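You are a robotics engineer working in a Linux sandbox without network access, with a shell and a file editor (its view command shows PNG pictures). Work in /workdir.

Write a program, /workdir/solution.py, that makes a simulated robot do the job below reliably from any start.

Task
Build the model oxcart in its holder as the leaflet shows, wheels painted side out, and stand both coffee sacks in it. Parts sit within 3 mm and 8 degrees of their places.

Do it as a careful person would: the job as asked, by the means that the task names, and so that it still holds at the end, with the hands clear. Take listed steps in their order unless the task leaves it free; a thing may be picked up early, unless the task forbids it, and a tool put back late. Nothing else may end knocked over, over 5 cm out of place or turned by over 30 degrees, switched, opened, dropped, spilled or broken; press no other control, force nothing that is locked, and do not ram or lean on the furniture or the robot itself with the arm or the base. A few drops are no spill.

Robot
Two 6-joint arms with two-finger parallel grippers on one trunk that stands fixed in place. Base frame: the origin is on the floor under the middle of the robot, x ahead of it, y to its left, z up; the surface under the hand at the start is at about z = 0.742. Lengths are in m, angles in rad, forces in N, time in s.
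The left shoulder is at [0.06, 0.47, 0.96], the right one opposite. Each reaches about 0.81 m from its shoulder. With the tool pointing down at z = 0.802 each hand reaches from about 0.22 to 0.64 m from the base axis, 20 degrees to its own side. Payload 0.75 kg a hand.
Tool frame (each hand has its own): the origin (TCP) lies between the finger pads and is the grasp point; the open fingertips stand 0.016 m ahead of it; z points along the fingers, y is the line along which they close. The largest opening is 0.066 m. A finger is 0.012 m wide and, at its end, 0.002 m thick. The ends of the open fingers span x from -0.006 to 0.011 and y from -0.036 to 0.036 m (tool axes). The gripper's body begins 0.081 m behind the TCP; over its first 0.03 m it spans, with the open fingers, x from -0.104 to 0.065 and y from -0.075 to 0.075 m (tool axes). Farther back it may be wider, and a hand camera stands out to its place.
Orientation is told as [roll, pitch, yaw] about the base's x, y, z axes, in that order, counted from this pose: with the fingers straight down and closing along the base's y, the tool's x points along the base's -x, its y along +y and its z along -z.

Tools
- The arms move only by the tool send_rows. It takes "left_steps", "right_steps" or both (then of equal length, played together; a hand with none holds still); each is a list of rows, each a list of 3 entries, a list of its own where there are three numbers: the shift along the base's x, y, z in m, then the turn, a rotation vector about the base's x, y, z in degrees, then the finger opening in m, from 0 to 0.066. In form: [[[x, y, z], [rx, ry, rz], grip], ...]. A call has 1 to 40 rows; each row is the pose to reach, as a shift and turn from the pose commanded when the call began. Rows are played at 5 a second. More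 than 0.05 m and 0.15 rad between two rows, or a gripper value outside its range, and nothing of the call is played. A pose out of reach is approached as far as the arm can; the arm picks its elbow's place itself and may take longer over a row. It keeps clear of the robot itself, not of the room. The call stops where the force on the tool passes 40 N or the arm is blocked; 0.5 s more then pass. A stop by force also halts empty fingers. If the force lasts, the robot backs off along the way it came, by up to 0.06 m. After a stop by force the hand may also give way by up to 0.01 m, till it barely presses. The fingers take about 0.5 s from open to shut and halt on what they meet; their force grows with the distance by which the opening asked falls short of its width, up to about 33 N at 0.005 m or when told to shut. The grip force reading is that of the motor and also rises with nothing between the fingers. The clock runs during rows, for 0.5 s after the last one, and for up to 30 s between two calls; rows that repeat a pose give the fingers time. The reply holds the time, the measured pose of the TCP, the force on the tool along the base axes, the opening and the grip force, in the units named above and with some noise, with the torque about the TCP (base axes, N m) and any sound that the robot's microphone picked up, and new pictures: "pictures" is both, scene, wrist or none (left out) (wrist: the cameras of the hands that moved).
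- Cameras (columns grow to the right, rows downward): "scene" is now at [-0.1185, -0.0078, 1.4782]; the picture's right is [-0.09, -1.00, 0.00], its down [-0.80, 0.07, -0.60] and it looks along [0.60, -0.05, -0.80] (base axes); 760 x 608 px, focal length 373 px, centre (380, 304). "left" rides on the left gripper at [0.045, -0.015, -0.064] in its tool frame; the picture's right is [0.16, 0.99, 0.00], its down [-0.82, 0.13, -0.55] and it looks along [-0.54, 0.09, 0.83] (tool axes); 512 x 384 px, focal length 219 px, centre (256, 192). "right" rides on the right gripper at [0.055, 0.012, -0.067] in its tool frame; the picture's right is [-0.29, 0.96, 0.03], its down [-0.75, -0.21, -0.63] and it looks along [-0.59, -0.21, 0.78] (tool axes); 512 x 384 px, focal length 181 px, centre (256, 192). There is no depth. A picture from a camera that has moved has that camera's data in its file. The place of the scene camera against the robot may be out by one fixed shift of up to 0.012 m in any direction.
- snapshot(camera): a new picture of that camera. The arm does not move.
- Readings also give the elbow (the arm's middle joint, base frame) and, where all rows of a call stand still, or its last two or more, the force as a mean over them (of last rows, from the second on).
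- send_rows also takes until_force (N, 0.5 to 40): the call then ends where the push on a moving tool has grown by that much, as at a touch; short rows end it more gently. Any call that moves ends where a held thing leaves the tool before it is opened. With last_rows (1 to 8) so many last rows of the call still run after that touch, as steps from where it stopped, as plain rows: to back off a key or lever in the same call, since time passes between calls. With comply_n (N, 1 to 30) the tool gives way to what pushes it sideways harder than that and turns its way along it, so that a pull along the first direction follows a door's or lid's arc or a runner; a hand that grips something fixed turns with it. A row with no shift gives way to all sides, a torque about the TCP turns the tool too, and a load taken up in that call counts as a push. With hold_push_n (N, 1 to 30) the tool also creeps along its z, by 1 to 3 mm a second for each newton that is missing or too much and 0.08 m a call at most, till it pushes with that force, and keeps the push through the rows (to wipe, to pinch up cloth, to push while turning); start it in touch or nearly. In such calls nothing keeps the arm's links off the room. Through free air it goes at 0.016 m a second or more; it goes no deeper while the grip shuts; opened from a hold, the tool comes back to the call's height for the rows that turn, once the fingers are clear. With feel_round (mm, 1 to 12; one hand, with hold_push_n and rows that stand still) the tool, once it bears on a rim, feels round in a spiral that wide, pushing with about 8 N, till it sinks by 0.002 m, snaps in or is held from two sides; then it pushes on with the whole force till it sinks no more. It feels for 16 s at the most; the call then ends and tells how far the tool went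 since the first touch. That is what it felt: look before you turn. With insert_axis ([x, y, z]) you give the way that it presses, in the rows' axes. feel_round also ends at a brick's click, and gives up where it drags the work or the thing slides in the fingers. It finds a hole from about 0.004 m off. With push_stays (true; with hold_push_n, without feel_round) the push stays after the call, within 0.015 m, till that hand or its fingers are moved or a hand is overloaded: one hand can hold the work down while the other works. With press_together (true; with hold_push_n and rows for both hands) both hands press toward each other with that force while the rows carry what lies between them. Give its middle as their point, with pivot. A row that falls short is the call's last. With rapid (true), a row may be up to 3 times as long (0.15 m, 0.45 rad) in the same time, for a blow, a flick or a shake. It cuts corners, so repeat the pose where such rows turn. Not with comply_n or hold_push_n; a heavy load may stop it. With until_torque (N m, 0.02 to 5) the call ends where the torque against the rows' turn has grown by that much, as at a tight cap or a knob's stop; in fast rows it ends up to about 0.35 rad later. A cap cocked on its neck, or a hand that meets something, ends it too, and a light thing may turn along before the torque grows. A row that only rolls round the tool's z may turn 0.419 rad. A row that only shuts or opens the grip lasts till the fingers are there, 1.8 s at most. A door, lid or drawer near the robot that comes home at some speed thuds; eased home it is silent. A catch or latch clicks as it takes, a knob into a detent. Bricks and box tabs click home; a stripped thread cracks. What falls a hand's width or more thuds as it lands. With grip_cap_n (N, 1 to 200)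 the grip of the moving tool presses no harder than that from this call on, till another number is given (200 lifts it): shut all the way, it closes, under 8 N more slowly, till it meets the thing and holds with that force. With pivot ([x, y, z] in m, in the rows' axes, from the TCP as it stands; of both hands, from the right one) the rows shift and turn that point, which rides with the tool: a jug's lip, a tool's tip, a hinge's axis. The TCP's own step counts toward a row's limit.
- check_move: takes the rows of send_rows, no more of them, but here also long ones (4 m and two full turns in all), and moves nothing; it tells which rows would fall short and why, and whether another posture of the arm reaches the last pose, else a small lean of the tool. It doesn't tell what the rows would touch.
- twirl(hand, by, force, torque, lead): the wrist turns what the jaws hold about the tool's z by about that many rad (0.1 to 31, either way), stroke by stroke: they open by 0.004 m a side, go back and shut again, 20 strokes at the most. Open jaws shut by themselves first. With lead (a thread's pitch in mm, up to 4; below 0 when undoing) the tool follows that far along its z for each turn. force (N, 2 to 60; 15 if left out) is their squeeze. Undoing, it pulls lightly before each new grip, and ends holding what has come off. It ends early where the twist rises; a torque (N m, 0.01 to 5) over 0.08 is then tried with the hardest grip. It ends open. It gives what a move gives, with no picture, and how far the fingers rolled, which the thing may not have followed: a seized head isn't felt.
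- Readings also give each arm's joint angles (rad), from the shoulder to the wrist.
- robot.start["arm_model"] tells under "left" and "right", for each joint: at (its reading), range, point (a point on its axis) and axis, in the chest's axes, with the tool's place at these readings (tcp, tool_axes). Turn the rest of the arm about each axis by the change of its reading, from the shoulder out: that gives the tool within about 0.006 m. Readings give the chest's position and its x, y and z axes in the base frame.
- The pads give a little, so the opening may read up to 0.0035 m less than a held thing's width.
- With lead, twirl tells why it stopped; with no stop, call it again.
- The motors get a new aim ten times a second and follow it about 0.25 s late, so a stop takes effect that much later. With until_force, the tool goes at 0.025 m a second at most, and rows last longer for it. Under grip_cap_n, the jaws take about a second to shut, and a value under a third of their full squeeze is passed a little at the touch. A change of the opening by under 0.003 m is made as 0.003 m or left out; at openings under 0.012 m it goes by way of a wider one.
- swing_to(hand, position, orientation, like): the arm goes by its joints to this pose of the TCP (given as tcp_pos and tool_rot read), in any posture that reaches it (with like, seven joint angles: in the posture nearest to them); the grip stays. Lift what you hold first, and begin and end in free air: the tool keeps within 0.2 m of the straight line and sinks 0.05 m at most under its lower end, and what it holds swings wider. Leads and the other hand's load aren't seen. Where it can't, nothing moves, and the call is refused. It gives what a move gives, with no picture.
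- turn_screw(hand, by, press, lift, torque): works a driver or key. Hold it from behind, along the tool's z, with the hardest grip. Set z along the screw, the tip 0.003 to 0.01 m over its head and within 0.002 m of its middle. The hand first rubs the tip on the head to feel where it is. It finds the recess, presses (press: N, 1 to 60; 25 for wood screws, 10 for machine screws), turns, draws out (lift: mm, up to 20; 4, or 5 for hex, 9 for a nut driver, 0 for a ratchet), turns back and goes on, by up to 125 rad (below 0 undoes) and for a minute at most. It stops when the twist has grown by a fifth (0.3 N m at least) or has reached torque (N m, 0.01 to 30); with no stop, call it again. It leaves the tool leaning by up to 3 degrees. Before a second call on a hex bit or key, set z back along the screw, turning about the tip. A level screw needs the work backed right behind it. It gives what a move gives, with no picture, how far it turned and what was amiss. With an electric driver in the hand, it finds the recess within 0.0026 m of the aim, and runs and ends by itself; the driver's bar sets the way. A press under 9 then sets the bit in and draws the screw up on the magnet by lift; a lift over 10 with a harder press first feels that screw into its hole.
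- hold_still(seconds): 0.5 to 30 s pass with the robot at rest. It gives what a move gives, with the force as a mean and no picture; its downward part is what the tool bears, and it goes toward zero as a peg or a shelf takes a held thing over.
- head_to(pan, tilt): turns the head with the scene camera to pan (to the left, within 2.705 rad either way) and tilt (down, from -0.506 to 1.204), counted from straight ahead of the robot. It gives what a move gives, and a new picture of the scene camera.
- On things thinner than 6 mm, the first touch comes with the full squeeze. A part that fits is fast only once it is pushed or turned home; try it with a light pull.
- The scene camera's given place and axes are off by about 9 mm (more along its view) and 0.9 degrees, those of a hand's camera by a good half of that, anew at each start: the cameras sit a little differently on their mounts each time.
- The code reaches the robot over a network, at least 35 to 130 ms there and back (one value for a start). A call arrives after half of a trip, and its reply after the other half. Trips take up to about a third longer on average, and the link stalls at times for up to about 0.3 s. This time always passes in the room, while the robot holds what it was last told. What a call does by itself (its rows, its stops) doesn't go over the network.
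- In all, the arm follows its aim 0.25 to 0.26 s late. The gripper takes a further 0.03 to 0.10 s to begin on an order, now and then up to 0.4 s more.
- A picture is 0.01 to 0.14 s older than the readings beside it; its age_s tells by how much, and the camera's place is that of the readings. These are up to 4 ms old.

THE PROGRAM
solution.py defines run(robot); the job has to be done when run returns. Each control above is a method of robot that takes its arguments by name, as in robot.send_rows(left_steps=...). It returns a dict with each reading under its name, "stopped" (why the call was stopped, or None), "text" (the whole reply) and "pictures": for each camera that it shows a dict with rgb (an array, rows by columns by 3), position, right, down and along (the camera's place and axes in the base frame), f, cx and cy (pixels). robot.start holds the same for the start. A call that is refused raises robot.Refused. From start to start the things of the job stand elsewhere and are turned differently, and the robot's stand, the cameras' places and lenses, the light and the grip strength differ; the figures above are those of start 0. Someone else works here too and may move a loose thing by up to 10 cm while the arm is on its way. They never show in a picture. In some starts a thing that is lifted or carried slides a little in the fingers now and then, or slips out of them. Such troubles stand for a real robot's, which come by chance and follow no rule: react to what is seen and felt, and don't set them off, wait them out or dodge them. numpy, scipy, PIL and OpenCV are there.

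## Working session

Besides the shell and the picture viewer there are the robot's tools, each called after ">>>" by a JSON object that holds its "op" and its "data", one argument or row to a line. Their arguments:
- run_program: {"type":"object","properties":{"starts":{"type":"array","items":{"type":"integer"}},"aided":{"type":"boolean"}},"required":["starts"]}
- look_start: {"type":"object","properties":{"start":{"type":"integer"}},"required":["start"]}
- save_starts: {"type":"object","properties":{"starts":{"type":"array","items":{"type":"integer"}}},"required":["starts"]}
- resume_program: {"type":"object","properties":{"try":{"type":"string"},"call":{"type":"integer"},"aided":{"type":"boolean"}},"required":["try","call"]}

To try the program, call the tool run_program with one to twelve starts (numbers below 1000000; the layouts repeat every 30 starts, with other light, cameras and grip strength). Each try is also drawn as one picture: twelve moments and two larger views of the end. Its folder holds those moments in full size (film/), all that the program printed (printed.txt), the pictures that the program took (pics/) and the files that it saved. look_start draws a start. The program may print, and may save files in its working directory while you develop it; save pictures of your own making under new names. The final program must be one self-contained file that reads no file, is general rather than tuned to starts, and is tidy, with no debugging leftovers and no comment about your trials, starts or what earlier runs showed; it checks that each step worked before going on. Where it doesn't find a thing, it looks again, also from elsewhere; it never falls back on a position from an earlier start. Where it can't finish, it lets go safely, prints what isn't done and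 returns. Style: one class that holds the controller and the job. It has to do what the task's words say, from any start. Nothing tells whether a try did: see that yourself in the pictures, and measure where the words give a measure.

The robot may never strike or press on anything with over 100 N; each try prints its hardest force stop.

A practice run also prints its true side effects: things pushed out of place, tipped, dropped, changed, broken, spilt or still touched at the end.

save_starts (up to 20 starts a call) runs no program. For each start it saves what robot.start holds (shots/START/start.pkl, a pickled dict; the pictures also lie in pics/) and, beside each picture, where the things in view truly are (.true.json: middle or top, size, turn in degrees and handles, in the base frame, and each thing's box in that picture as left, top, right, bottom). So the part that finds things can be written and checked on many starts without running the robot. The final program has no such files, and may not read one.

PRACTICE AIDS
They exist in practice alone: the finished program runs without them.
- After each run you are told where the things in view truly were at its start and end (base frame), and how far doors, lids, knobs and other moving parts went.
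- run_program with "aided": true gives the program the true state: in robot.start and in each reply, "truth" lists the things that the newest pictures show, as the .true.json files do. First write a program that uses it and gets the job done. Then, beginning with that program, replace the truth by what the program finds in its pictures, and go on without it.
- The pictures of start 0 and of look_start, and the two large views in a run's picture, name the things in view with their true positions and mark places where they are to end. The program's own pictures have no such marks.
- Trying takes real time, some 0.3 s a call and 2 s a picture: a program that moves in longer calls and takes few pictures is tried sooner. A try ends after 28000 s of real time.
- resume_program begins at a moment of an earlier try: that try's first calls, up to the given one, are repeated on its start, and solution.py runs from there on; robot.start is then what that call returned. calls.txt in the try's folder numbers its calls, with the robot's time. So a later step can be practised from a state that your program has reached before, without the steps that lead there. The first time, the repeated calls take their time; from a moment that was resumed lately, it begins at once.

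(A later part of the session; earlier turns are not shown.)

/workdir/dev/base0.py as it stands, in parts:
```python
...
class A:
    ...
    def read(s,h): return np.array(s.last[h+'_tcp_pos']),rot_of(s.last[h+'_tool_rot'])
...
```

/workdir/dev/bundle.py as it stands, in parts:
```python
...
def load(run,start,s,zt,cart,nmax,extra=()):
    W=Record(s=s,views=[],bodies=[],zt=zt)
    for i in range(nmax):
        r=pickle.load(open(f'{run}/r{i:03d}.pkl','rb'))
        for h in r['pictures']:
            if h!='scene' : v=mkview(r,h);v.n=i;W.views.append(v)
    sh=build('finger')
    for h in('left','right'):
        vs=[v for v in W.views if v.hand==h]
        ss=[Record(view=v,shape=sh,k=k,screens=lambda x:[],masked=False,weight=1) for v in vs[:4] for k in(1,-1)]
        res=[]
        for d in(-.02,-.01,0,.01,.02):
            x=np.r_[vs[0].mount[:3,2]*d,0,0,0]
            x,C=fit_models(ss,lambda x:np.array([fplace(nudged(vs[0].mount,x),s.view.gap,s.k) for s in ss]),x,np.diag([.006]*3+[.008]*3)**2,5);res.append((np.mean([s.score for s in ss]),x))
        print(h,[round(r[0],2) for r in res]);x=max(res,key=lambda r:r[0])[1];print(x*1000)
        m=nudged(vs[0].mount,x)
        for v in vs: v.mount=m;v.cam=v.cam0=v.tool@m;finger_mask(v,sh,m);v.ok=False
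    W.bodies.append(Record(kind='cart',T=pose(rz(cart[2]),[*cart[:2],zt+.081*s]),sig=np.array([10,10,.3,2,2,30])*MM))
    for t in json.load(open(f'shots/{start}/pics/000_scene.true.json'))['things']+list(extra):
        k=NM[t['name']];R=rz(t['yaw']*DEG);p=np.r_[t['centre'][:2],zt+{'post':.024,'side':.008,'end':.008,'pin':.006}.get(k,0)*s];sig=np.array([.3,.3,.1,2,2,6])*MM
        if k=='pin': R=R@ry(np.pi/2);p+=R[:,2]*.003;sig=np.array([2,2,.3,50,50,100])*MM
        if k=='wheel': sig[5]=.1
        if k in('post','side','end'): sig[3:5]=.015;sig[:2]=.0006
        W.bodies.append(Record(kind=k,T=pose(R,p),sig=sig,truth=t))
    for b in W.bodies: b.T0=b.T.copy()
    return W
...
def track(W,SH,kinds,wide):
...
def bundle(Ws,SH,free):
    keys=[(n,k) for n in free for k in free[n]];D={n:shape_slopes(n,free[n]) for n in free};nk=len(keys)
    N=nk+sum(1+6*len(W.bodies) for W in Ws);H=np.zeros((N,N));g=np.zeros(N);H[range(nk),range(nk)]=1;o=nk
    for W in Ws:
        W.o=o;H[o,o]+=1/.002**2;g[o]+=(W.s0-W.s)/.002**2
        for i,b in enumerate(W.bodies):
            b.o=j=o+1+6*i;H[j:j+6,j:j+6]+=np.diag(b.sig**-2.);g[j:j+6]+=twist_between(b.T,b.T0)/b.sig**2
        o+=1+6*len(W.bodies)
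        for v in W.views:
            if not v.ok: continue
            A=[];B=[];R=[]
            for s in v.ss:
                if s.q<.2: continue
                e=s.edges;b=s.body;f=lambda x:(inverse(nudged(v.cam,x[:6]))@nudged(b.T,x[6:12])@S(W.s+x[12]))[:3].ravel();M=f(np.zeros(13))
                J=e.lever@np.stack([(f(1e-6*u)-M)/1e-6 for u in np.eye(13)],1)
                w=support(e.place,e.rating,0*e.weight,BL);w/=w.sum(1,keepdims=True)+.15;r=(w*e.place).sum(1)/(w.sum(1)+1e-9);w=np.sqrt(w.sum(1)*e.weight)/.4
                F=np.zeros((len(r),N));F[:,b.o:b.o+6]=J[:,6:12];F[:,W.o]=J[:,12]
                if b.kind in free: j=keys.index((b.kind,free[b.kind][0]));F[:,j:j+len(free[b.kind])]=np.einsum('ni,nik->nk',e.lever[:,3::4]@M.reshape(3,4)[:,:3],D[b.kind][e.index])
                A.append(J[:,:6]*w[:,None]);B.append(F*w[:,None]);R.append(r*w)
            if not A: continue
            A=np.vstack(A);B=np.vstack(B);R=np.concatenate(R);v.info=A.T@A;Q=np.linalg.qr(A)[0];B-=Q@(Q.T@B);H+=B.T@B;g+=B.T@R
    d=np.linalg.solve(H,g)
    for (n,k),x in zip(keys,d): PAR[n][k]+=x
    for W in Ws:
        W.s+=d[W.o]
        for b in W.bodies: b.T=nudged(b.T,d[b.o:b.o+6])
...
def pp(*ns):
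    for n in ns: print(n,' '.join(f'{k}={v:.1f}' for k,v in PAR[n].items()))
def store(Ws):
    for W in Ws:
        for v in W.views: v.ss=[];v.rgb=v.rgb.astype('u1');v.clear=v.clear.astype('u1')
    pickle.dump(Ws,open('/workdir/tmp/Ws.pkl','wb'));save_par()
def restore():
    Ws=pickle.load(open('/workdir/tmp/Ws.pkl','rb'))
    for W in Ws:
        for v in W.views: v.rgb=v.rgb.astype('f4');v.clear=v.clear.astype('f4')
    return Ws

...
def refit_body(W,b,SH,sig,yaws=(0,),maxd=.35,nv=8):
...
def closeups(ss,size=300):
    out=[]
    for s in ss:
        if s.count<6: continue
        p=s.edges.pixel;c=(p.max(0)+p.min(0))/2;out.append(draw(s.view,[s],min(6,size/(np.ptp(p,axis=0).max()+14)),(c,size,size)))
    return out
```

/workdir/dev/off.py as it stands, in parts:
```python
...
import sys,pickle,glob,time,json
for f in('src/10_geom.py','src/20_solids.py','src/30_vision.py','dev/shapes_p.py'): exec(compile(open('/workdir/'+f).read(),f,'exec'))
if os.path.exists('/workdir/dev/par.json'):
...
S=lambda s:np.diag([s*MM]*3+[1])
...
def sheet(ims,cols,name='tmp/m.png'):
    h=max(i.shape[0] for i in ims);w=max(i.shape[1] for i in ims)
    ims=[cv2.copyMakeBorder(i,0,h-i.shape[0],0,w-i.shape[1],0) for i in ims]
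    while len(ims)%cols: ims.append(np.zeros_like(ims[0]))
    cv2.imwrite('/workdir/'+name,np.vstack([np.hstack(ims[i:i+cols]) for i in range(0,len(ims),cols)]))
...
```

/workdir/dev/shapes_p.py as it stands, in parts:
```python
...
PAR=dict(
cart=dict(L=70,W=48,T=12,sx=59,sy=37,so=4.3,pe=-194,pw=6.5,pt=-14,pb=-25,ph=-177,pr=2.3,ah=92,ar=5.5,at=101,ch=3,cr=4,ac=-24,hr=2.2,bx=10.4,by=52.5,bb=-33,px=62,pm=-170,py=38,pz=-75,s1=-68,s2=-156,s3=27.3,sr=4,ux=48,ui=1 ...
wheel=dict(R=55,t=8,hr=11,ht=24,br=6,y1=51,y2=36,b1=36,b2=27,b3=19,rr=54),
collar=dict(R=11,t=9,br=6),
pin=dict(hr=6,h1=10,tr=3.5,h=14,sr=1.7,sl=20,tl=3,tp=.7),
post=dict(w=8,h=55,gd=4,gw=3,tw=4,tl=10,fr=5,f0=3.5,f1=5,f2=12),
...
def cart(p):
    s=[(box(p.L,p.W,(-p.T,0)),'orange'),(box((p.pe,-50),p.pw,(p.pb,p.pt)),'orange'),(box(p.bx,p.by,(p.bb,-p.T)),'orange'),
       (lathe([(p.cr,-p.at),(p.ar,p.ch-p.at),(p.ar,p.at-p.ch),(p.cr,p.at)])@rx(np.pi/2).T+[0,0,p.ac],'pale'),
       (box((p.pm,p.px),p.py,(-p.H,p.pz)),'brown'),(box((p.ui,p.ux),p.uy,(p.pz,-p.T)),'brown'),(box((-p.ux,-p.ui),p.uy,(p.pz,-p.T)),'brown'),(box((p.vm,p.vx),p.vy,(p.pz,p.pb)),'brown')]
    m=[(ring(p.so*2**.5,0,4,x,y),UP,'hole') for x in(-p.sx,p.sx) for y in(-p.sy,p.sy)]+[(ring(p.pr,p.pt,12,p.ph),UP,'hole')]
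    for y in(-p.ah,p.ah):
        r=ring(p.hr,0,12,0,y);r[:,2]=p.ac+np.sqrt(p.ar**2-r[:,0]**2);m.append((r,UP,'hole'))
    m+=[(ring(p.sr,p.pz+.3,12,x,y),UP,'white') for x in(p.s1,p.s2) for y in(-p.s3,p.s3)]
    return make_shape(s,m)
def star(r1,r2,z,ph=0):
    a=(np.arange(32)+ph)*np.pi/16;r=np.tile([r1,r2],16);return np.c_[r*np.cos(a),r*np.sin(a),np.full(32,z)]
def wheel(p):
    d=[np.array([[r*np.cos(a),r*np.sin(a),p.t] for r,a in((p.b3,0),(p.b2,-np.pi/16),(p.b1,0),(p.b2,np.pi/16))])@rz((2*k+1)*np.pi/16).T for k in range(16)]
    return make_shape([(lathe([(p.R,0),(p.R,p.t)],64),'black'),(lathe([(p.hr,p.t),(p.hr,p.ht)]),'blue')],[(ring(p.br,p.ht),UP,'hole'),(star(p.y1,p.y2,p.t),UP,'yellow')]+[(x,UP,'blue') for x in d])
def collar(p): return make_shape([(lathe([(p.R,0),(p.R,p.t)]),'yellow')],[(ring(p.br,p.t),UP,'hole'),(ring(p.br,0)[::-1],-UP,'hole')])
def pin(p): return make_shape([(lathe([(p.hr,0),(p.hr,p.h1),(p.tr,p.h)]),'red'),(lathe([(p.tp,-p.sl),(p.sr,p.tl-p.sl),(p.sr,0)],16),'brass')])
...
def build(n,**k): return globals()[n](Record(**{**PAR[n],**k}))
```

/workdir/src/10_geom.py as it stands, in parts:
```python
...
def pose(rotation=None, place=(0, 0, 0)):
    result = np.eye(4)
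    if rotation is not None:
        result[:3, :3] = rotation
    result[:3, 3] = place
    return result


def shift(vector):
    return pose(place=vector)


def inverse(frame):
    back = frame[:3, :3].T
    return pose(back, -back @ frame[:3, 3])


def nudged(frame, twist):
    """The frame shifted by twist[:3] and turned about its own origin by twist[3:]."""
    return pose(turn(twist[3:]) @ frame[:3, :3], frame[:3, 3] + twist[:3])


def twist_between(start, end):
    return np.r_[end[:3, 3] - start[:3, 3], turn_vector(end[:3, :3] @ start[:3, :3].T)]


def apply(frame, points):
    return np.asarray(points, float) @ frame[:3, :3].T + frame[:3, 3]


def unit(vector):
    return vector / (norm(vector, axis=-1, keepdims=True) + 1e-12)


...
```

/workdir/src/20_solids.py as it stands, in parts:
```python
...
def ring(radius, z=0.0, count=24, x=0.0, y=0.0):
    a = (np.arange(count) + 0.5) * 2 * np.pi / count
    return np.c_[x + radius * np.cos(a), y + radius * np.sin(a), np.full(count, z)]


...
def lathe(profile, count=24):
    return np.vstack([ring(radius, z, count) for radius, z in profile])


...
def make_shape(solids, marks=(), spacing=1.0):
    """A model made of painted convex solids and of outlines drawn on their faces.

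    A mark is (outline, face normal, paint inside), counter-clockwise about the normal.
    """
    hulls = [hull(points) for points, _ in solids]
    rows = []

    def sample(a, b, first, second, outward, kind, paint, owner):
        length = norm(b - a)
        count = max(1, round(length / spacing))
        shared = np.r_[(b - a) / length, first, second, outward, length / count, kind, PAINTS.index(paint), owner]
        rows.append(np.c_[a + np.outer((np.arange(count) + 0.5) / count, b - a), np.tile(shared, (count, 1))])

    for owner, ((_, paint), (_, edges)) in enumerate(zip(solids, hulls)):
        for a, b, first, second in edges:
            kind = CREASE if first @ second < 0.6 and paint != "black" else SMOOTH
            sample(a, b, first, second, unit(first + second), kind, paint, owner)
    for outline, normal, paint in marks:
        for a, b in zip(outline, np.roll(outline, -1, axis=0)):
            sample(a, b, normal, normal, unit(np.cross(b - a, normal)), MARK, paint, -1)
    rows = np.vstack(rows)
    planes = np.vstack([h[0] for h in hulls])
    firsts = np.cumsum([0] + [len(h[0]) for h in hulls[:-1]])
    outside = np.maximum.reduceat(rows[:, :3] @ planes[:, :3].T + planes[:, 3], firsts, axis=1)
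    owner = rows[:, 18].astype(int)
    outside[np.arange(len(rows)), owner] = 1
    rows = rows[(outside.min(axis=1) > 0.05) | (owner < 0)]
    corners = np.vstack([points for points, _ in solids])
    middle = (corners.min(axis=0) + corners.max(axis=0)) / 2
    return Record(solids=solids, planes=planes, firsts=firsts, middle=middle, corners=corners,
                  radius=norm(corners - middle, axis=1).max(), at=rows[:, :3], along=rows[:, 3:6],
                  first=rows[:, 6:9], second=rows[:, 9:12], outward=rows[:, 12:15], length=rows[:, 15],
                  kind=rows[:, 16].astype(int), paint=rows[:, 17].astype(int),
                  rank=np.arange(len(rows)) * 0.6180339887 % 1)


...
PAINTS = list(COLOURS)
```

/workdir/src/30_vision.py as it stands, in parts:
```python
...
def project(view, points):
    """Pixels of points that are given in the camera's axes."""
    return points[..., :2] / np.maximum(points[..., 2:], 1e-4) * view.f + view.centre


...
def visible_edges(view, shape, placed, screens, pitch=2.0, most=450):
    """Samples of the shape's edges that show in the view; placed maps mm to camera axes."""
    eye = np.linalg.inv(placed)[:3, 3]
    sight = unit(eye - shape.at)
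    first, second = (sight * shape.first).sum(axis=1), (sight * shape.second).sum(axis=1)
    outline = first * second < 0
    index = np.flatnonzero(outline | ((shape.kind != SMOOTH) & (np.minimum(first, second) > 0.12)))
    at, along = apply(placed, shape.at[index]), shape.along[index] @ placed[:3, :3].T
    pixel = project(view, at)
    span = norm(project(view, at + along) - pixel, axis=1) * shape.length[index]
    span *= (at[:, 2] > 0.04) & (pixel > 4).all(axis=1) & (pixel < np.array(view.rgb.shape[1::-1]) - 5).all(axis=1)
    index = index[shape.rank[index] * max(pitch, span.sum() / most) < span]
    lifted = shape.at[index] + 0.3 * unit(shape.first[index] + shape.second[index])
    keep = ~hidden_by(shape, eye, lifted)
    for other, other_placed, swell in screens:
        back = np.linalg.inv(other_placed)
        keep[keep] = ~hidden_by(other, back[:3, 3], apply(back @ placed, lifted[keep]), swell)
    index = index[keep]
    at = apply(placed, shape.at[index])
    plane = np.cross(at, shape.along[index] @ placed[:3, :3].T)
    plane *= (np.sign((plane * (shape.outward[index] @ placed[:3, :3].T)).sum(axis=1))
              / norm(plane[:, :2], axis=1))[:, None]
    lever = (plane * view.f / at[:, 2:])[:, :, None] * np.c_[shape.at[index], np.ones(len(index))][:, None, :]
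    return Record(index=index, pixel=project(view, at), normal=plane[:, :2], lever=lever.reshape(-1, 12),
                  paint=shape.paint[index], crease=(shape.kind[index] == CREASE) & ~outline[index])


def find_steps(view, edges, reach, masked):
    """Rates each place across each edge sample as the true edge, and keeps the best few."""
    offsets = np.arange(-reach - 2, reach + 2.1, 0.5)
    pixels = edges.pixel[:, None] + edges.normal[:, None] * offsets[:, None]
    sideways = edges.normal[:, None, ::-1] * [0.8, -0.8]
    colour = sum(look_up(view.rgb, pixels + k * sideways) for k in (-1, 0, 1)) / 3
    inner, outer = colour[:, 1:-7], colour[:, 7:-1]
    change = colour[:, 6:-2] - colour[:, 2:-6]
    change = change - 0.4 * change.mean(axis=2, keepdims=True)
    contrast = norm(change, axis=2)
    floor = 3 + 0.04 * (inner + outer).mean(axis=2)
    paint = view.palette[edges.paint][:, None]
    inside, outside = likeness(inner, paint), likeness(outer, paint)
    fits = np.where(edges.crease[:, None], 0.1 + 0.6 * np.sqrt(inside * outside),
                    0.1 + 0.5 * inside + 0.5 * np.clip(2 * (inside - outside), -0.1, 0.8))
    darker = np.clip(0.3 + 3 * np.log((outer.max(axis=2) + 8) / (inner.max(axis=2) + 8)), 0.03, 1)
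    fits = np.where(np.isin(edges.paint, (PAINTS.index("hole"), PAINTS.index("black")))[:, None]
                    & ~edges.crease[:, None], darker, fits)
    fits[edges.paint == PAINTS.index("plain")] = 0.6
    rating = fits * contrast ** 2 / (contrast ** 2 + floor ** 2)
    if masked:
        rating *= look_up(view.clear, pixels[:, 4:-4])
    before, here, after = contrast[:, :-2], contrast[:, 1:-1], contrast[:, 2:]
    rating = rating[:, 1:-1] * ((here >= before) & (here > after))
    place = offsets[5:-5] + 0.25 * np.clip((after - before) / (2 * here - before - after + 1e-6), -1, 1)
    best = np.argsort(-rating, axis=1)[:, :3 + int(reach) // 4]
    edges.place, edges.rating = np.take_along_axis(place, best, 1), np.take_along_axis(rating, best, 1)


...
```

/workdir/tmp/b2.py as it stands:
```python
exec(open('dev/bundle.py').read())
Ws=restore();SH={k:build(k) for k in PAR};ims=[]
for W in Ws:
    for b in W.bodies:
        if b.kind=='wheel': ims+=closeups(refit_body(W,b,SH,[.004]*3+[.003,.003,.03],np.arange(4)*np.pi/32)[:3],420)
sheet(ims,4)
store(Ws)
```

View /workdir/tmp/m.png

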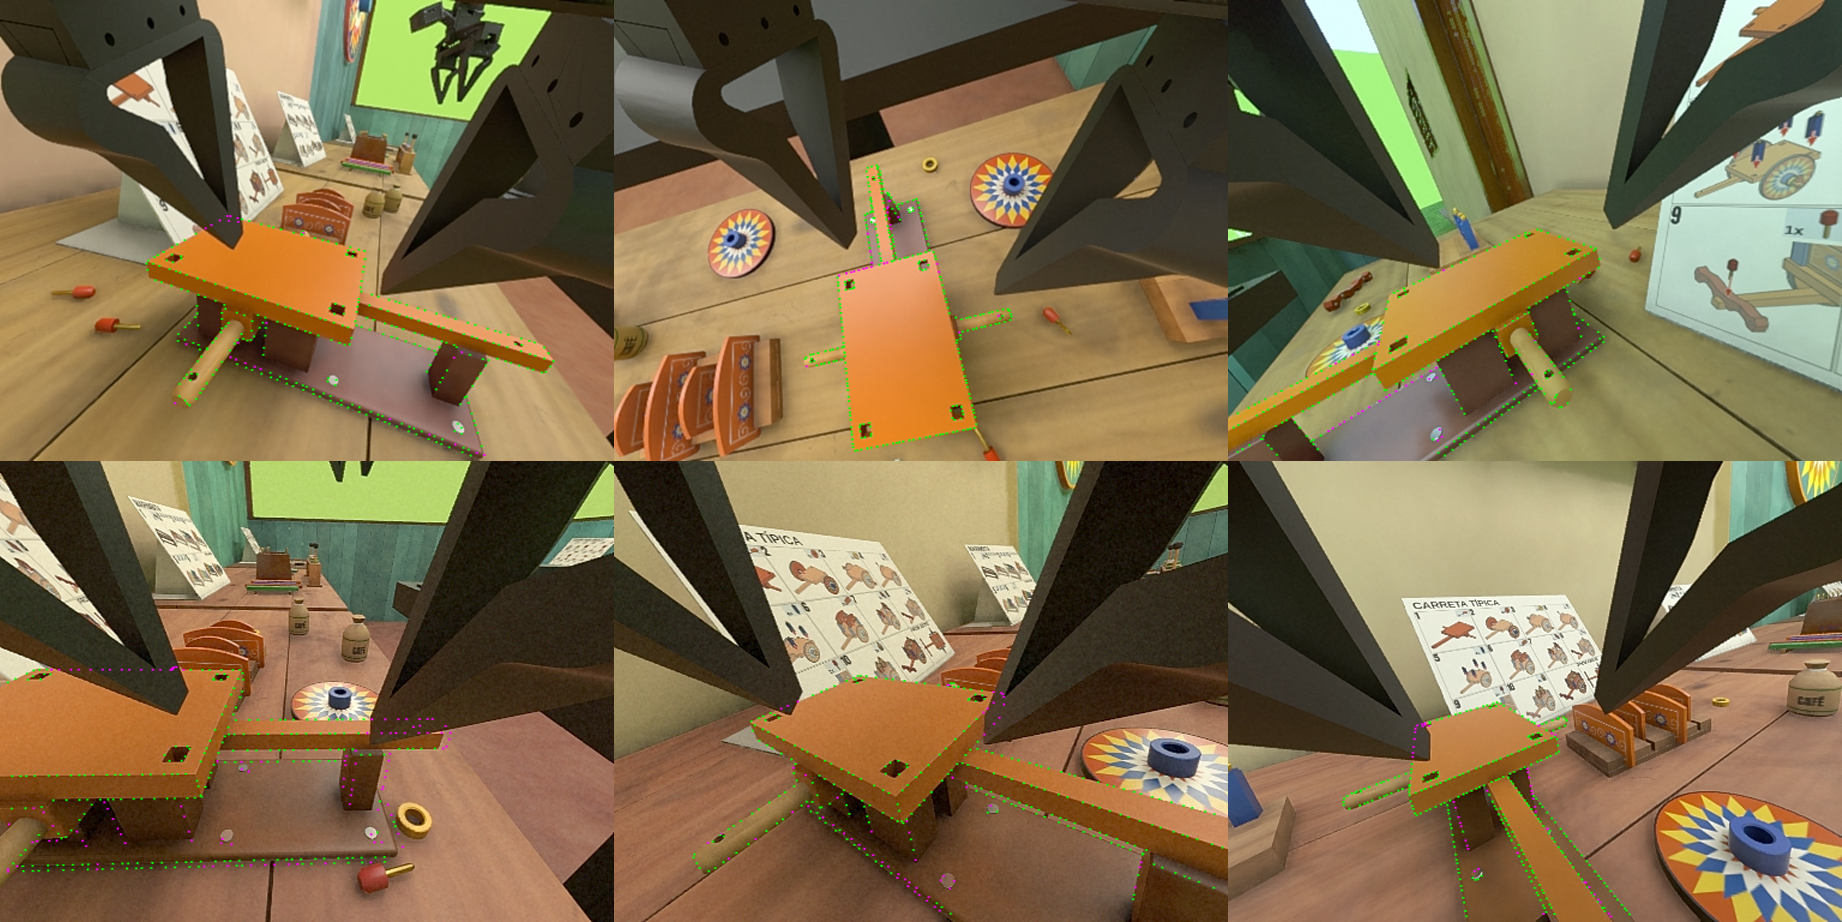

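```bash
cd /workdir && sed -i 's/\[:, :3 + int(reach) \/\/ 4\]/[:, :8]/' src/30_vision.py && rm tmp/m.png && python tmp/b2.py
```

```text
wheel 7 [0.69, 0.69, 0.31, 0.7] [ 10.369  -1.686  -1.697  -0.371  -0.726 379.361]
wheel 3 [0.61, 0.61, 0.4, 0.61] [  9.774   9.007  -1.586   0.708  -3.87  389.909]
wheel 2 [0.39, 0.39, 0.28, 0.3] [-1.826 -4.962 -9.09  -2.744  1.728 40.642]
wheel 8 [0.52, 0.47, 0.27, 0.46] [ 7.697 -0.071 -1.614  5.66  -0.941 10.039]
```

View /workdir/tmp/m.png

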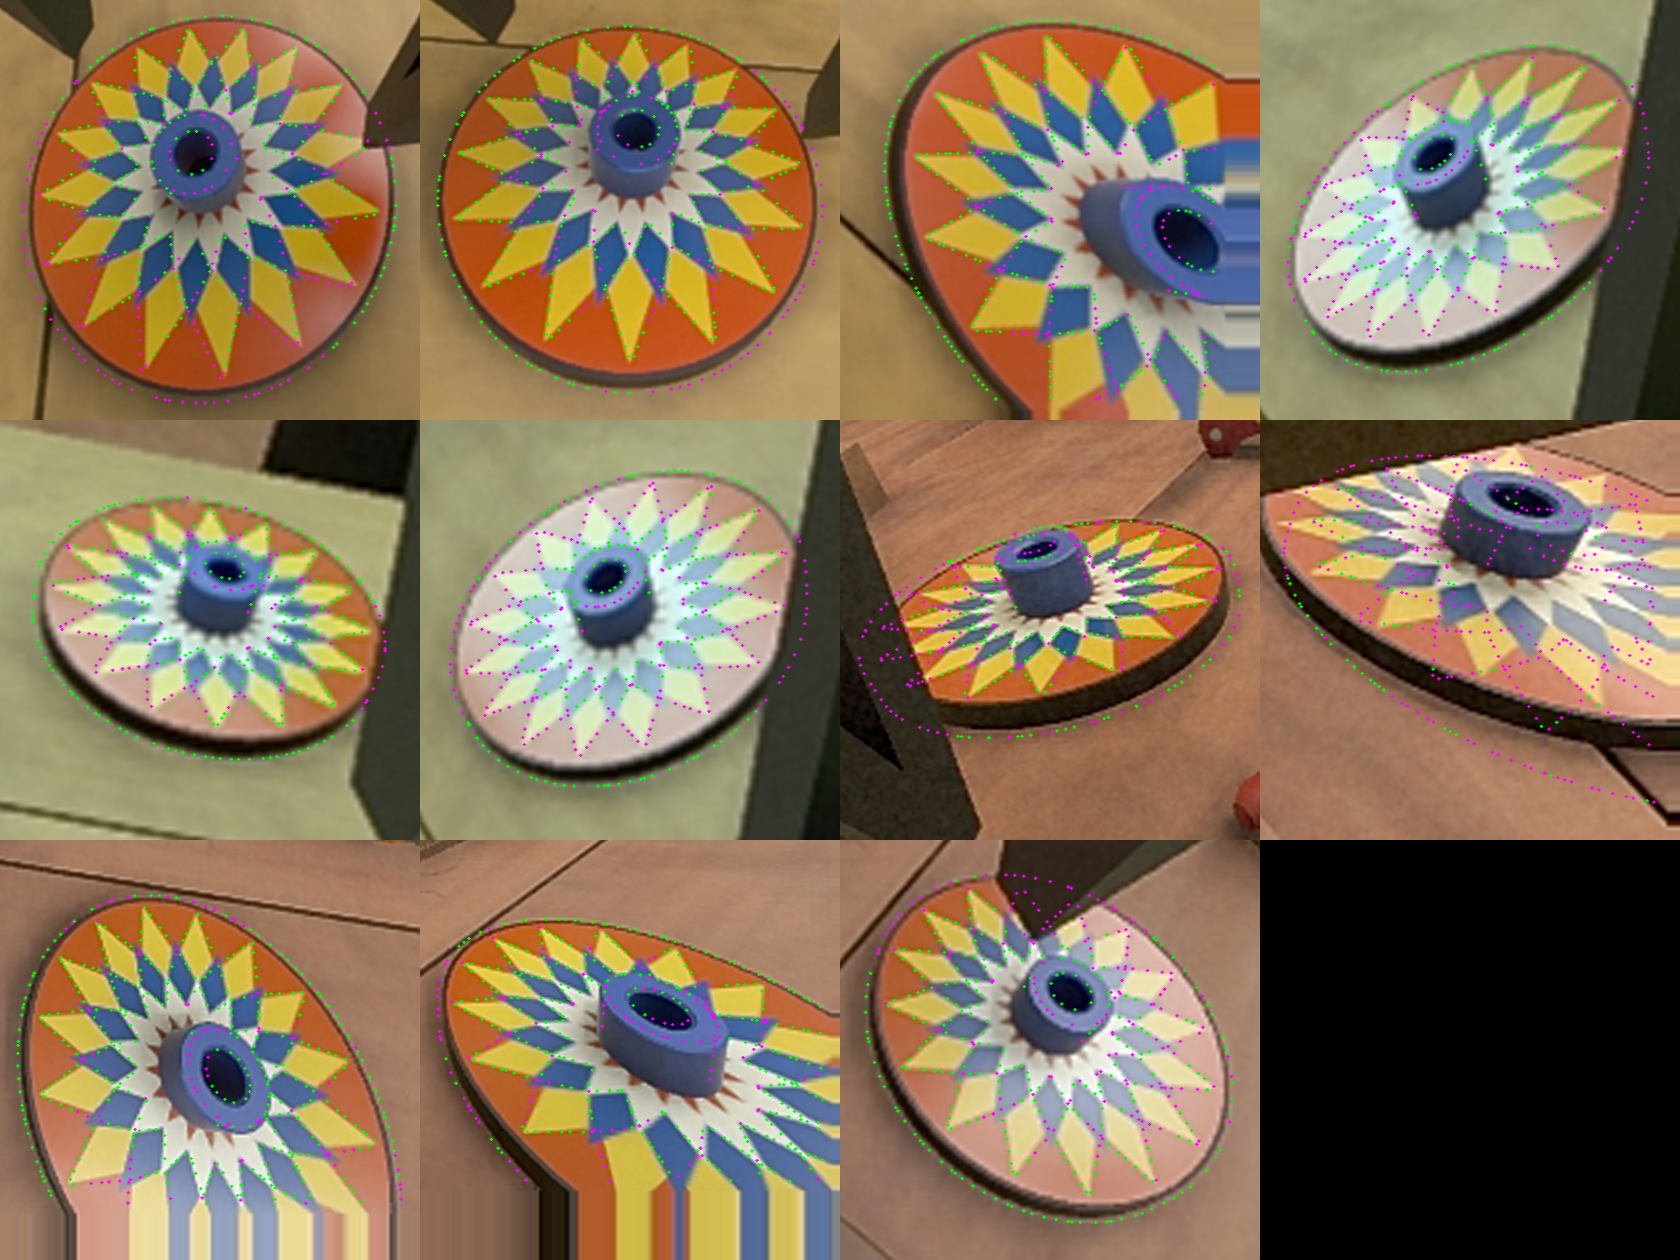

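```bash
cd /workdir && python - <<'E'
s=open('src/20_solids.py').read()
s=s.replace("A mark is (outline, face normal, paint inside), counter-clockwise about the normal.","A mark is (outline, face normal, paint inside, paint around), counter-clockwise about the normal.")
s=s.replace("def sample(a, b, first, second, outward, kind, paint, owner):","def sample(a, b, first, second, outward, kind, paint, owner, around=\"plain\"):")
s=s.replace("length / count, kind, PAINTS.index(paint), owner]","length / count, kind, PAINTS.index(paint), owner,\n                       PAINTS.index(around)]")
s=s.replace("for outline, normal, paint in marks:","for outline, normal, paint, around in marks:").replace("MARK, paint, -1)","MARK, paint, -1, around)")
s=s.replace("paint=rows[:, 17].astype(int),","paint=rows[:, 17].astype(int), around=rows[:, 19].astype(int),")
open('src/20_solids.py','w').write(s)
s=open('src/30_vision.py').read()
s=s.replace("paint=shape.paint[index], crease","paint=shape.paint[index], around=shape.around[index],\n                  crease")
s=s.replace("""    fits[edges.paint == PAINTS.index("plain")] = 0.6
""","""    fits[edges.paint == PAINTS.index("plain")] = 0.6
    expected = unit(view.palette[edges.around] - view.palette[edges.paint])[:, None]
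    agreement = np.clip(((outer - inner) * expected).sum(axis=2) / (norm(outer - inner, axis=2) + 1), 0.3, 1) ** 3
    fits = np.where(edges.around[:, None] > 0, agreement, fits)
""")
open('src/30_vision.py','w').write(s)
s=open('dev/shapes_p.py').read()
s=s.replace("UP,'hole')","UP,'hole','plain')").replace("UP,'white')","UP,'white','brown')").replace("UP,'yellow')","UP,'yellow','red')").replace("UP,'blue')","UP,'blue','white')")
open('dev/shapes_p.py','w').write(s)
s=open('dev/bundle.py').read()
s=s.replace("v.info=A.T@A;","v.info=A.T@A;back.append((v,np.linalg.solve(v.info+np.eye(6)*100,A.T@np.c_[R,B])));")
s=s.replace("    keys=[(n,k)","    back=[];keys=[(n,k)")
s=s.replace("    for (n,k),x in zip(keys,d)","    for v,M in back: v.cam=nudged(v.cam,M[:,0]-M[:,1:]@d)\n    for (n,k),x in zip(keys,d)")
open('dev/bundle.py','w').write(s)
E
cat > tmp/b3.py <<'E'
exec(open('dev/bundle.py').read())
Ws=restore();PAR['wheel'].update(hr=12,y1=50.5,R=55)
for it in range(5):
    SH={k:build(k) for k in PAR};t=time.time();OK=.55
    for W in Ws: track(W,SH,['cart','wheel'],True);print(sum(v.ok for v in W.views),W.s,W.bodies[0].T[:3,3],[twist_between(b.T0,b.T)[:3]*1000 for b in W.bodies if b.kind=='wheel'])
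    Ws[0].bodies[0].sig[2]=Ws[1].bodies[0].sig[2]=.005
    bundle(Ws,SH,{'cart':[k for k in PAR['cart'] if k not in('H',)],'wheel':['t','hr','ht','br','y1','y2','b1','b2','b3','R']})
pp('cart','wheel')
for W in Ws: print((W.bodies[0].T[2,3]-W.zt)/W.s)
sheet([closeups([s],330)[0] for W in Ws for s in sorted([s for v in W.views if v.ok for s in v.ss if s.body.kind=='wheel'],key=lambda s:-np.ptp(s.edges.pixel,axis=0).min())[:4]],4)
store(Ws)
E
rm tmp/m.png; python tmp/b3.py
```

```text
65 0.9709999998889544 [0.512 0.11  0.826] [array([10.369, -1.686, -1.697]), array([ 9.774,  9.007, -1.586])]
63 1.0369999997401123 [ 0.544 -0.024  0.826] [array([-1.826, -4.962, -9.09 ]), array([ 7.697, -0.071, -1.614])]
65 0.9855323700292741 [0.506 0.108 0.829] [array([-0.052, -0.814,  0.01 ]), array([ 0.058,  0.816, -0.011])]
65 1.0472850678848051 [ 0.542 -0.026  0.831] [array([-0.064, -0.635, -0.185]), array([0.066, 0.637, 0.183])]
65 0.982679597363403 [0.506 0.108 0.829] [array([-0.038, -0.649,  0.009]), array([ 0.044,  0.651, -0.011])]
65 1.046036377279384 [ 0.542 -0.025  0.831] [array([-0.066, -0.53 , -0.126]), array([0.068, 0.531, 0.124])]
65 0.9813105931615775 [0.506 0.108 0.829] [array([-0.033, -0.571,  0.005]), array([ 0.038,  0.573, -0.006])]
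65 1.045607228297319 [ 0.542 -0.025  0.831] [array([-0.062, -0.504, -0.091]), array([0.064, 0.504, 0.089])]
65 0.9800694673162891 [0.506 0.108 0.829] [array([-0.028, -0.501,  0.003]), array([ 0.034,  0.503, -0.004])]
65 1.0451635146270906 [ 0.542 -0.023  0.831] [array([-0.057, -0.478, -0.076]), array([0.059, 0.477, 0.074])]
cart L=71.1 W=49.3 T=13.4 sx=59.4 sy=37.6 so=4.4 pe=-197.7 pw=6.9 pt=-13.8 pb=-25.2 ph=-180.1 pr=2.3 ah=93.5 ar=5.5 at=102.8 ch=3.1 cr=4.3 ac=-25.0 hr=2.0 bx=10.7 by=52.9 bb=-33.8 px=63.6 pm=-172.4 py=38.9 pz=-76.7 s1=-69.0 s2=-158.5 s3=27.6 sr=3.7 ux=49.1 ui=11.3 uy=29.3 vx=-143.7 vm=-163.0 vy=11.5 H=81.0
wheel R=55.2 t=7.4 hr=12.7 ht=22.7 br=6.4 y1=54.8 y2=31.4 b1=45.3 b2=25.9 b3=20.5 rr=54.0
0.08314573434212179
0.0839852782581938
```

View /workdir/tmp/m.png

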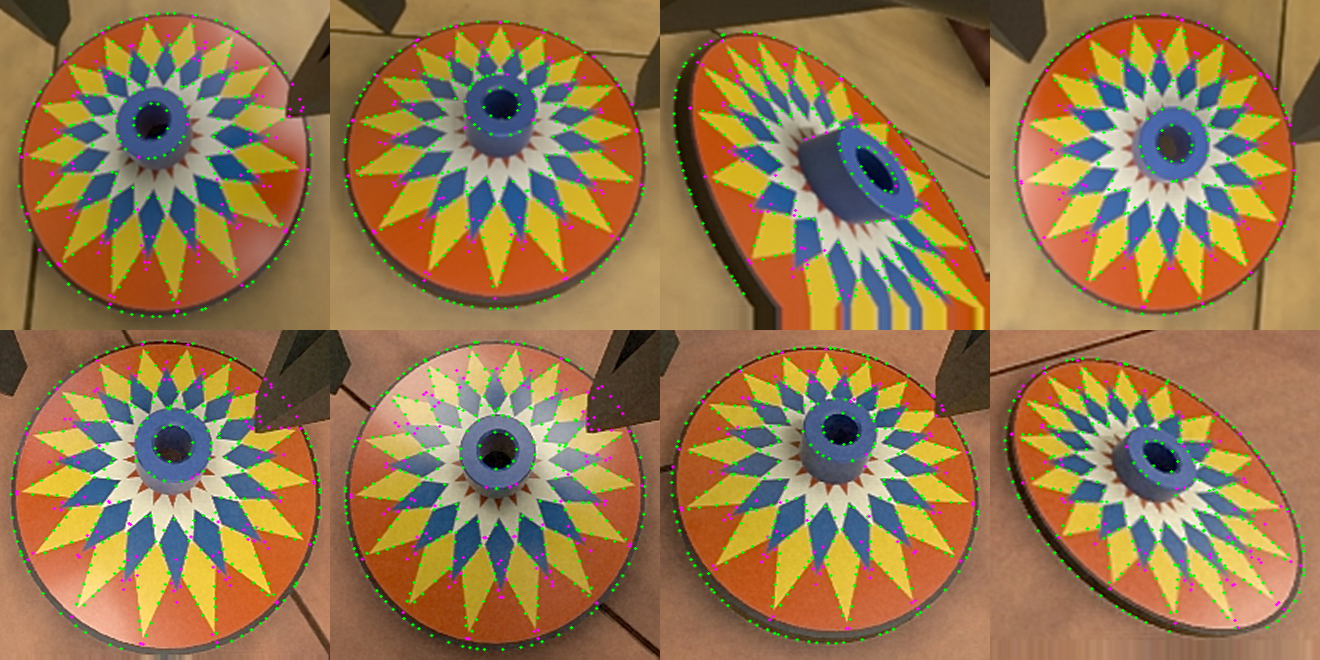

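```bash
cd /workdir && cat >> dev/bundle.py <<'E'
def rectify(W,v,T,xs,ys,ppm,gamma=.75):
    X,Y=np.meshgrid(np.arange(xs[0],xs[1],1/ppm),np.arange(ys[1],ys[0],-1/ppm));P=np.stack([X,Y,0*X],-1)
    im=cv2.remap(v.rgb,project(v,apply(inverse(v.cam)@T@S(W.s),P)).astype('f4'),None,cv2.INTER_CUBIC)
    im=(255*(np.clip(im,0,255)/255)**gamma).astype('u1')[:,:,::-1].copy()
    for x in range(-200,200,5):
        for y in range(-200,200,5): cv2.circle(im,(int((x-xs[0])*ppm),int((ys[1]-y)*ppm)),2 if x%20==0 and y%20==0 else 1,(0,255,0) if x and y else (255,255,255),-1)
    return im
E
cat > tmp/t.py <<'E'
exec(open('dev/bundle.py').read())
Ws=restore();ims=[]
for W in Ws:
    v=[v for v in W.views if v.n==30][0];ims.append(rectify(W,v,W.bodies[1].T@shift([0,0,.0074*W.s]),(-60,60),(-60,60),6))
sheet(ims,2)
E
rm tmp/m.png; python tmp/t.py
```

```text
(no output)
```

View /workdir/tmp/m.png

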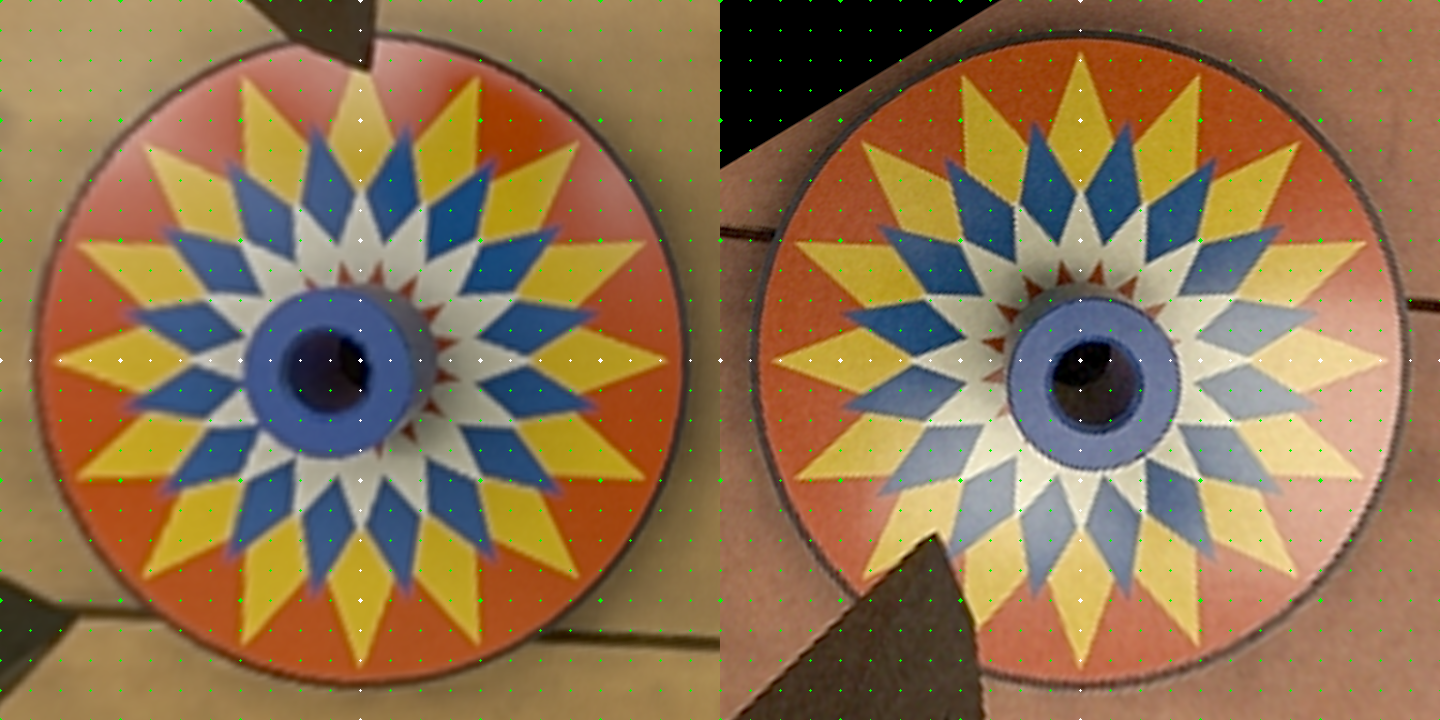

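```bash
cd /workdir && python - <<'E'
s=open('dev/shapes_p.py').read()
a=s.index('def wheel');b=s.index('def collar')
s=s[:a]+'''def wheel(p):
    kite=np.array([(52,0,p.t),(37.5,5.9,p.t),(28,0,p.t),(37.5,-5.9,p.t)])
    return make_shape([(lathe([(p.R,0),(p.R,p.t)],64),'black'),(lathe([(p.hr,p.t),(p.hr,p.ht)]),'blue')],[(ring(p.br,p.ht),UP,'hole','plain'),(star(28,20,p.t),UP,'white','blue')]+[(kite@rz(k*np.pi/8),UP,'yellow','brown') for k in range(16)])
'''+s[b:]
open('dev/shapes_p.py','w').write(s)
s=open('dev/bundle.py').read().replace("H[range(nk),range(nk)]=1;","H[range(nk),range(nk)]=DAMP;").replace("BL=1.5;","BL=1.2;DAMP=.15;").replace("1/.002**2","1/.001**2").replace("/.002**2","/.001**2")
open('dev/bundle.py','w').write(s)
E
cat > tmp/b3.py <<'E'
exec(open('dev/bundle.py').read())
Ws=restore();OK=.55
for it in range(4):
    SH={k:build(k) for k in PAR}
    for W in Ws: track(W,SH,['cart','wheel'],True)
    bundle(Ws,SH,{'cart':[k for k in PAR['cart'] if k not in('H',)],'wheel':['hr','ht','br','R']})
pp('cart','wheel')
for W in Ws: print((W.bodies[0].T[2,3]-W.zt)/W.s,W.s,[twist_between(b.T0,b.T)[:3]*1000 for b in W.bodies if b.kind=='wheel'])
ims=[]
for W in Ws:
    for b in W.bodies:
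        if b.kind in('collar','yoke','pin'): ims+=closeups(refit_body(W,b,SH,[.002]*3+([.05]*3 if b.kind=='pin' else [.003,.003,.02]))[:2],250)
sheet(ims,6)
store(Ws)
E
rm tmp/m.png; python tmp/b3.py
```

```text
cart L=72.0 W=50.0 T=13.5 sx=60.1 sy=38.1 so=4.5 pe=-200.4 pw=7.0 pt=-13.7 pb=-25.4 ph=-182.5 pr=2.4 ah=94.7 ar=5.5 at=104.1 ch=2.8 cr=4.3 ac=-25.3 hr=2.0 bx=10.9 by=53.6 bb=-34.2 px=64.1 pm=-175.1 py=39.7 pz=-77.4 s1=-70.1 s2=-160.7 s3=28.0 sr=3.8 ux=49.7 ui=11.5 uy=29.6 vx=-145.7 vm=-165.2 vy=11.6 H=81.0
wheel R=56.0 t=7.4 hr=12.9 ht=22.8 br=6.5 y1=54.8 y2=31.4 b1=45.3 b2=25.9 b3=20.5 rr=54.0
0.08410716088123443 0.9696232387512909 [array([0.028, 0.301, 0.007]), array([-0.023, -0.299, -0.008])]
0.08432925212767212 1.0350430113773657 [array([ 0.053,  0.446, -0.   ]), array([-0.05 , -0.449, -0.001])]
collar 8 [0.95] [-0.512  0.568 -0.859  1.165 -2.008 -1.41 ]
collar 5 [0.79] [-0.296 -0.47  -0.757 -0.18  -0.029 -2.083]
pin 8 [0.28] [   7.991   -0.959    0.728  -29.271  -12.398 -139.079]
pin 8 [0.2] [ -4.86    2.73   -3.458  26.604  15.718 -67.064]
pin 5 [0.37] [ -7.385  -0.64   -1.975  31.574   6.695 -76.117]
yoke 4 [0.68] [  0.027   0.423  -1.45   -2.767   0.773 -10.099]
collar 8 [0.77] [ 0.251 -0.148 -1.103  2.096 -0.292 -4.302]
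collar 2 [0.51] [ 1.217 -2.945 -0.958  0.055 -0.249 -1.191]
pin 4 [0.15] [ 0.788  2.534  2.698 44.97  12.91   0.267]
pin 5 [0.15] [ 2.336  1.562 -3.924 -5.949 -9.138 24.061]
pin 8 [0.19] [ -0.013   0.007  -0.486  85.561  17.673 -10.779]
yoke 8 [0.63] [ 0.516  0.089 -2.436  3.66  -2.337 -6.501]
```

View /workdir/tmp/m.png

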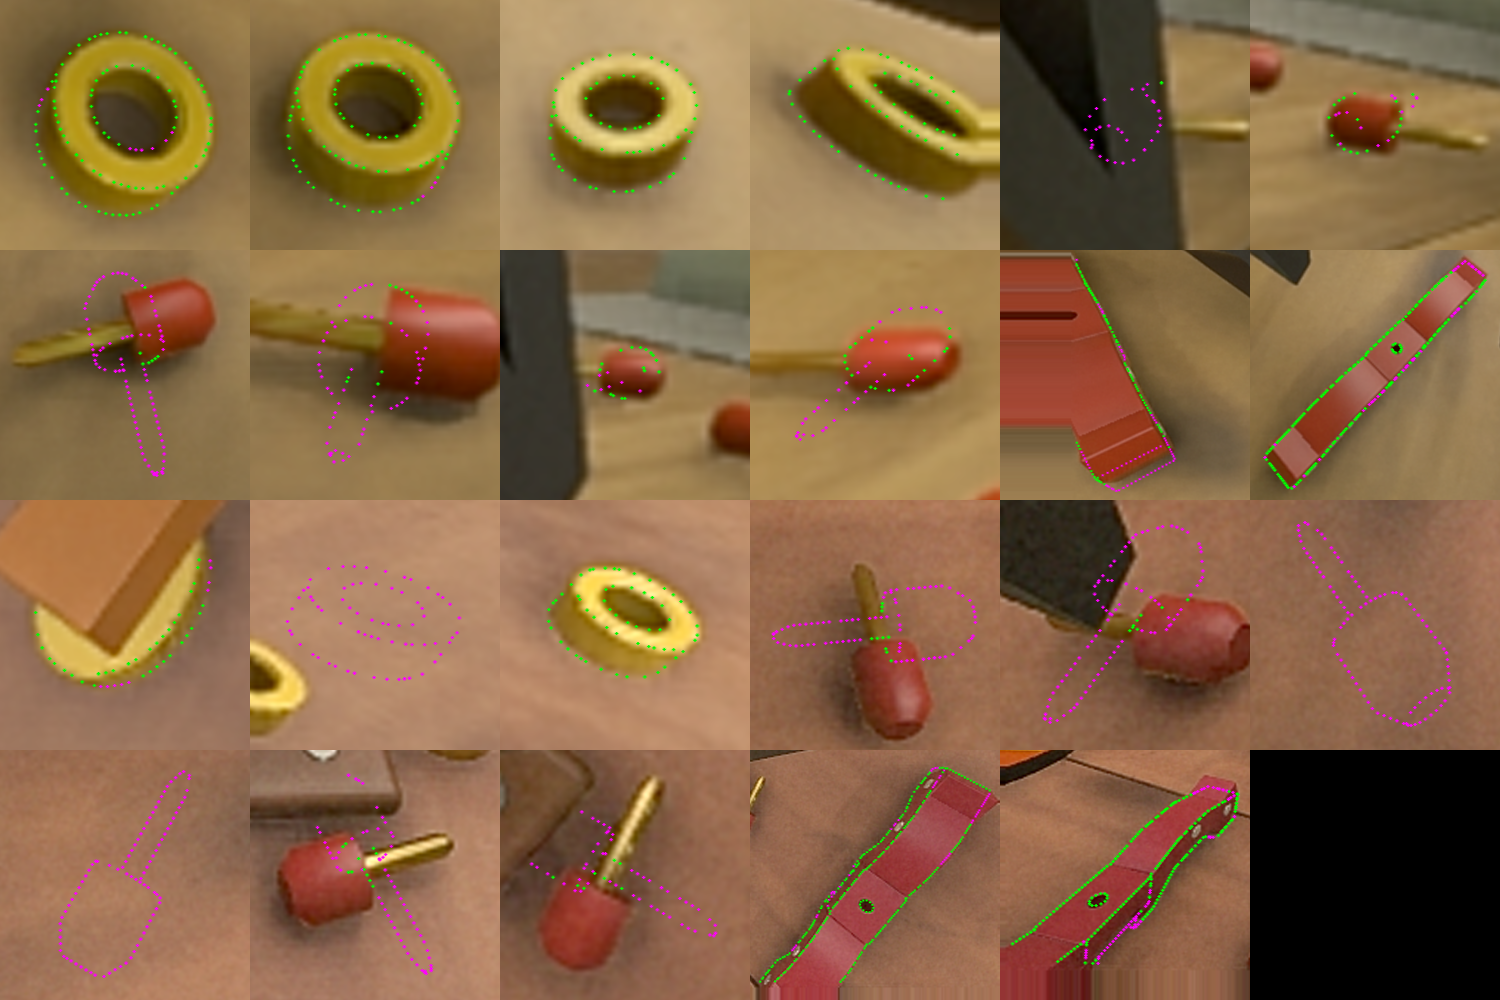

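```bash
cd /workdir && sed -i "s/if k=='pin': R=R@ry(np.pi\/2)/if k=='pin': R=R@rx(np.pi\/2)/" dev/bundle.py && cat >> dev/bundle.py <<'E'
def facing(W,T,n=2,margin=(0,0,0)):
    o=[]
    for v in W.views:
        if not v.ok: continue
        c=apply(inverse(v.cam)@T,np.array([margin,-np.array(margin)]));p=project(v,c);e=apply(inverse(T),v.cam[:3,3])
        if (c[:,2]>.03).all() and (p>5).all() and (p<[507,379]).all() and all(v.clear[int(q[1]),int(q[0])]>.5 for q in p): o.append((-unit(e)[2]/c[:,2].mean(),v))
    return [v for _,v in sorted(o,key=lambda a:a[0])[:n]]
E
cat > tmp/t.py <<'E'
exec(open('dev/bundle.py').read())
Ws=restore();ims=[];SH={k:build(k) for k in PAR}
for W in Ws:
    for b in list(W.bodies):
        if b.kind=='pin':
            t=b.truth;R=rz(t['yaw']*DEG)@rx(np.pi/2);b.T=pose(R,np.r_[t['centre'][:2],W.zt+.006*W.s]+R[:,2]*.003);b.T0=b.T.copy()
            ss=refit_body(W,b,SH,[.002]*3+[.05]*3)
            if np.mean([s.score for s in ss])<.3: W.bodies.remove(b) if 0 else setattr(b,'T',shift([0,0,0]));b.T0=b.T.copy()
        if b.kind=='yoke':
            for k in(0,1):
                T=b.T@pose(rz(k*np.pi)@rx(np.pi/2))@shift([0,0,.0075*W.s])
                for v in facing(W,T,1,(.03,0,0)): ims.append(rectify(W,v,T,(-72,72),(-8,30),6))
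sheet(ims,2);store(Ws)
ims=[]
for W in Ws:
    for b in [b for b in W.bodies if b.kind=='side'][:1]+[b for b in W.bodies if b.kind=='end'][1:]:
        for k in(0,1):
            T=b.T@pose(rz(k*np.pi)@rx(np.pi/2))@shift([0,.03,.0025*W.s])
            for v in facing(W,T,1,(.03,0,0)): ims.append(rectify(W,v,T@shift([0,-.03,0]),(-62,62),(-10,65),3.5))
sheet(ims,4,'tmp/m2.png');sheet([cv2.imread('tmp/m.png'),cv2.imread('tmp/m2.png')],1)
E
rm tmp/m.png; python tmp/t.py
```

```text
pin 8 [0.77] [-0.638 -1.134 -0.564  2.653 19.292  5.982]
pin 8 [0.83] [ -0.463  -0.613  -0.575 -14.403  -7.149  -3.243]
pin 5 [0.82] [-1.643 -0.139 -0.622  4.003  5.055  6.263]
pin 4 [0.77] [-0.721  1.352 -0.17  -0.595 -9.659  4.737]
pin 5 [0.34] [ -0.743   2.06    0.061 -21.595  16.506  -2.41 ]
pin 8 [0.15] [  6.223   1.255  -1.114   2.86  -24.961 -16.215]
```

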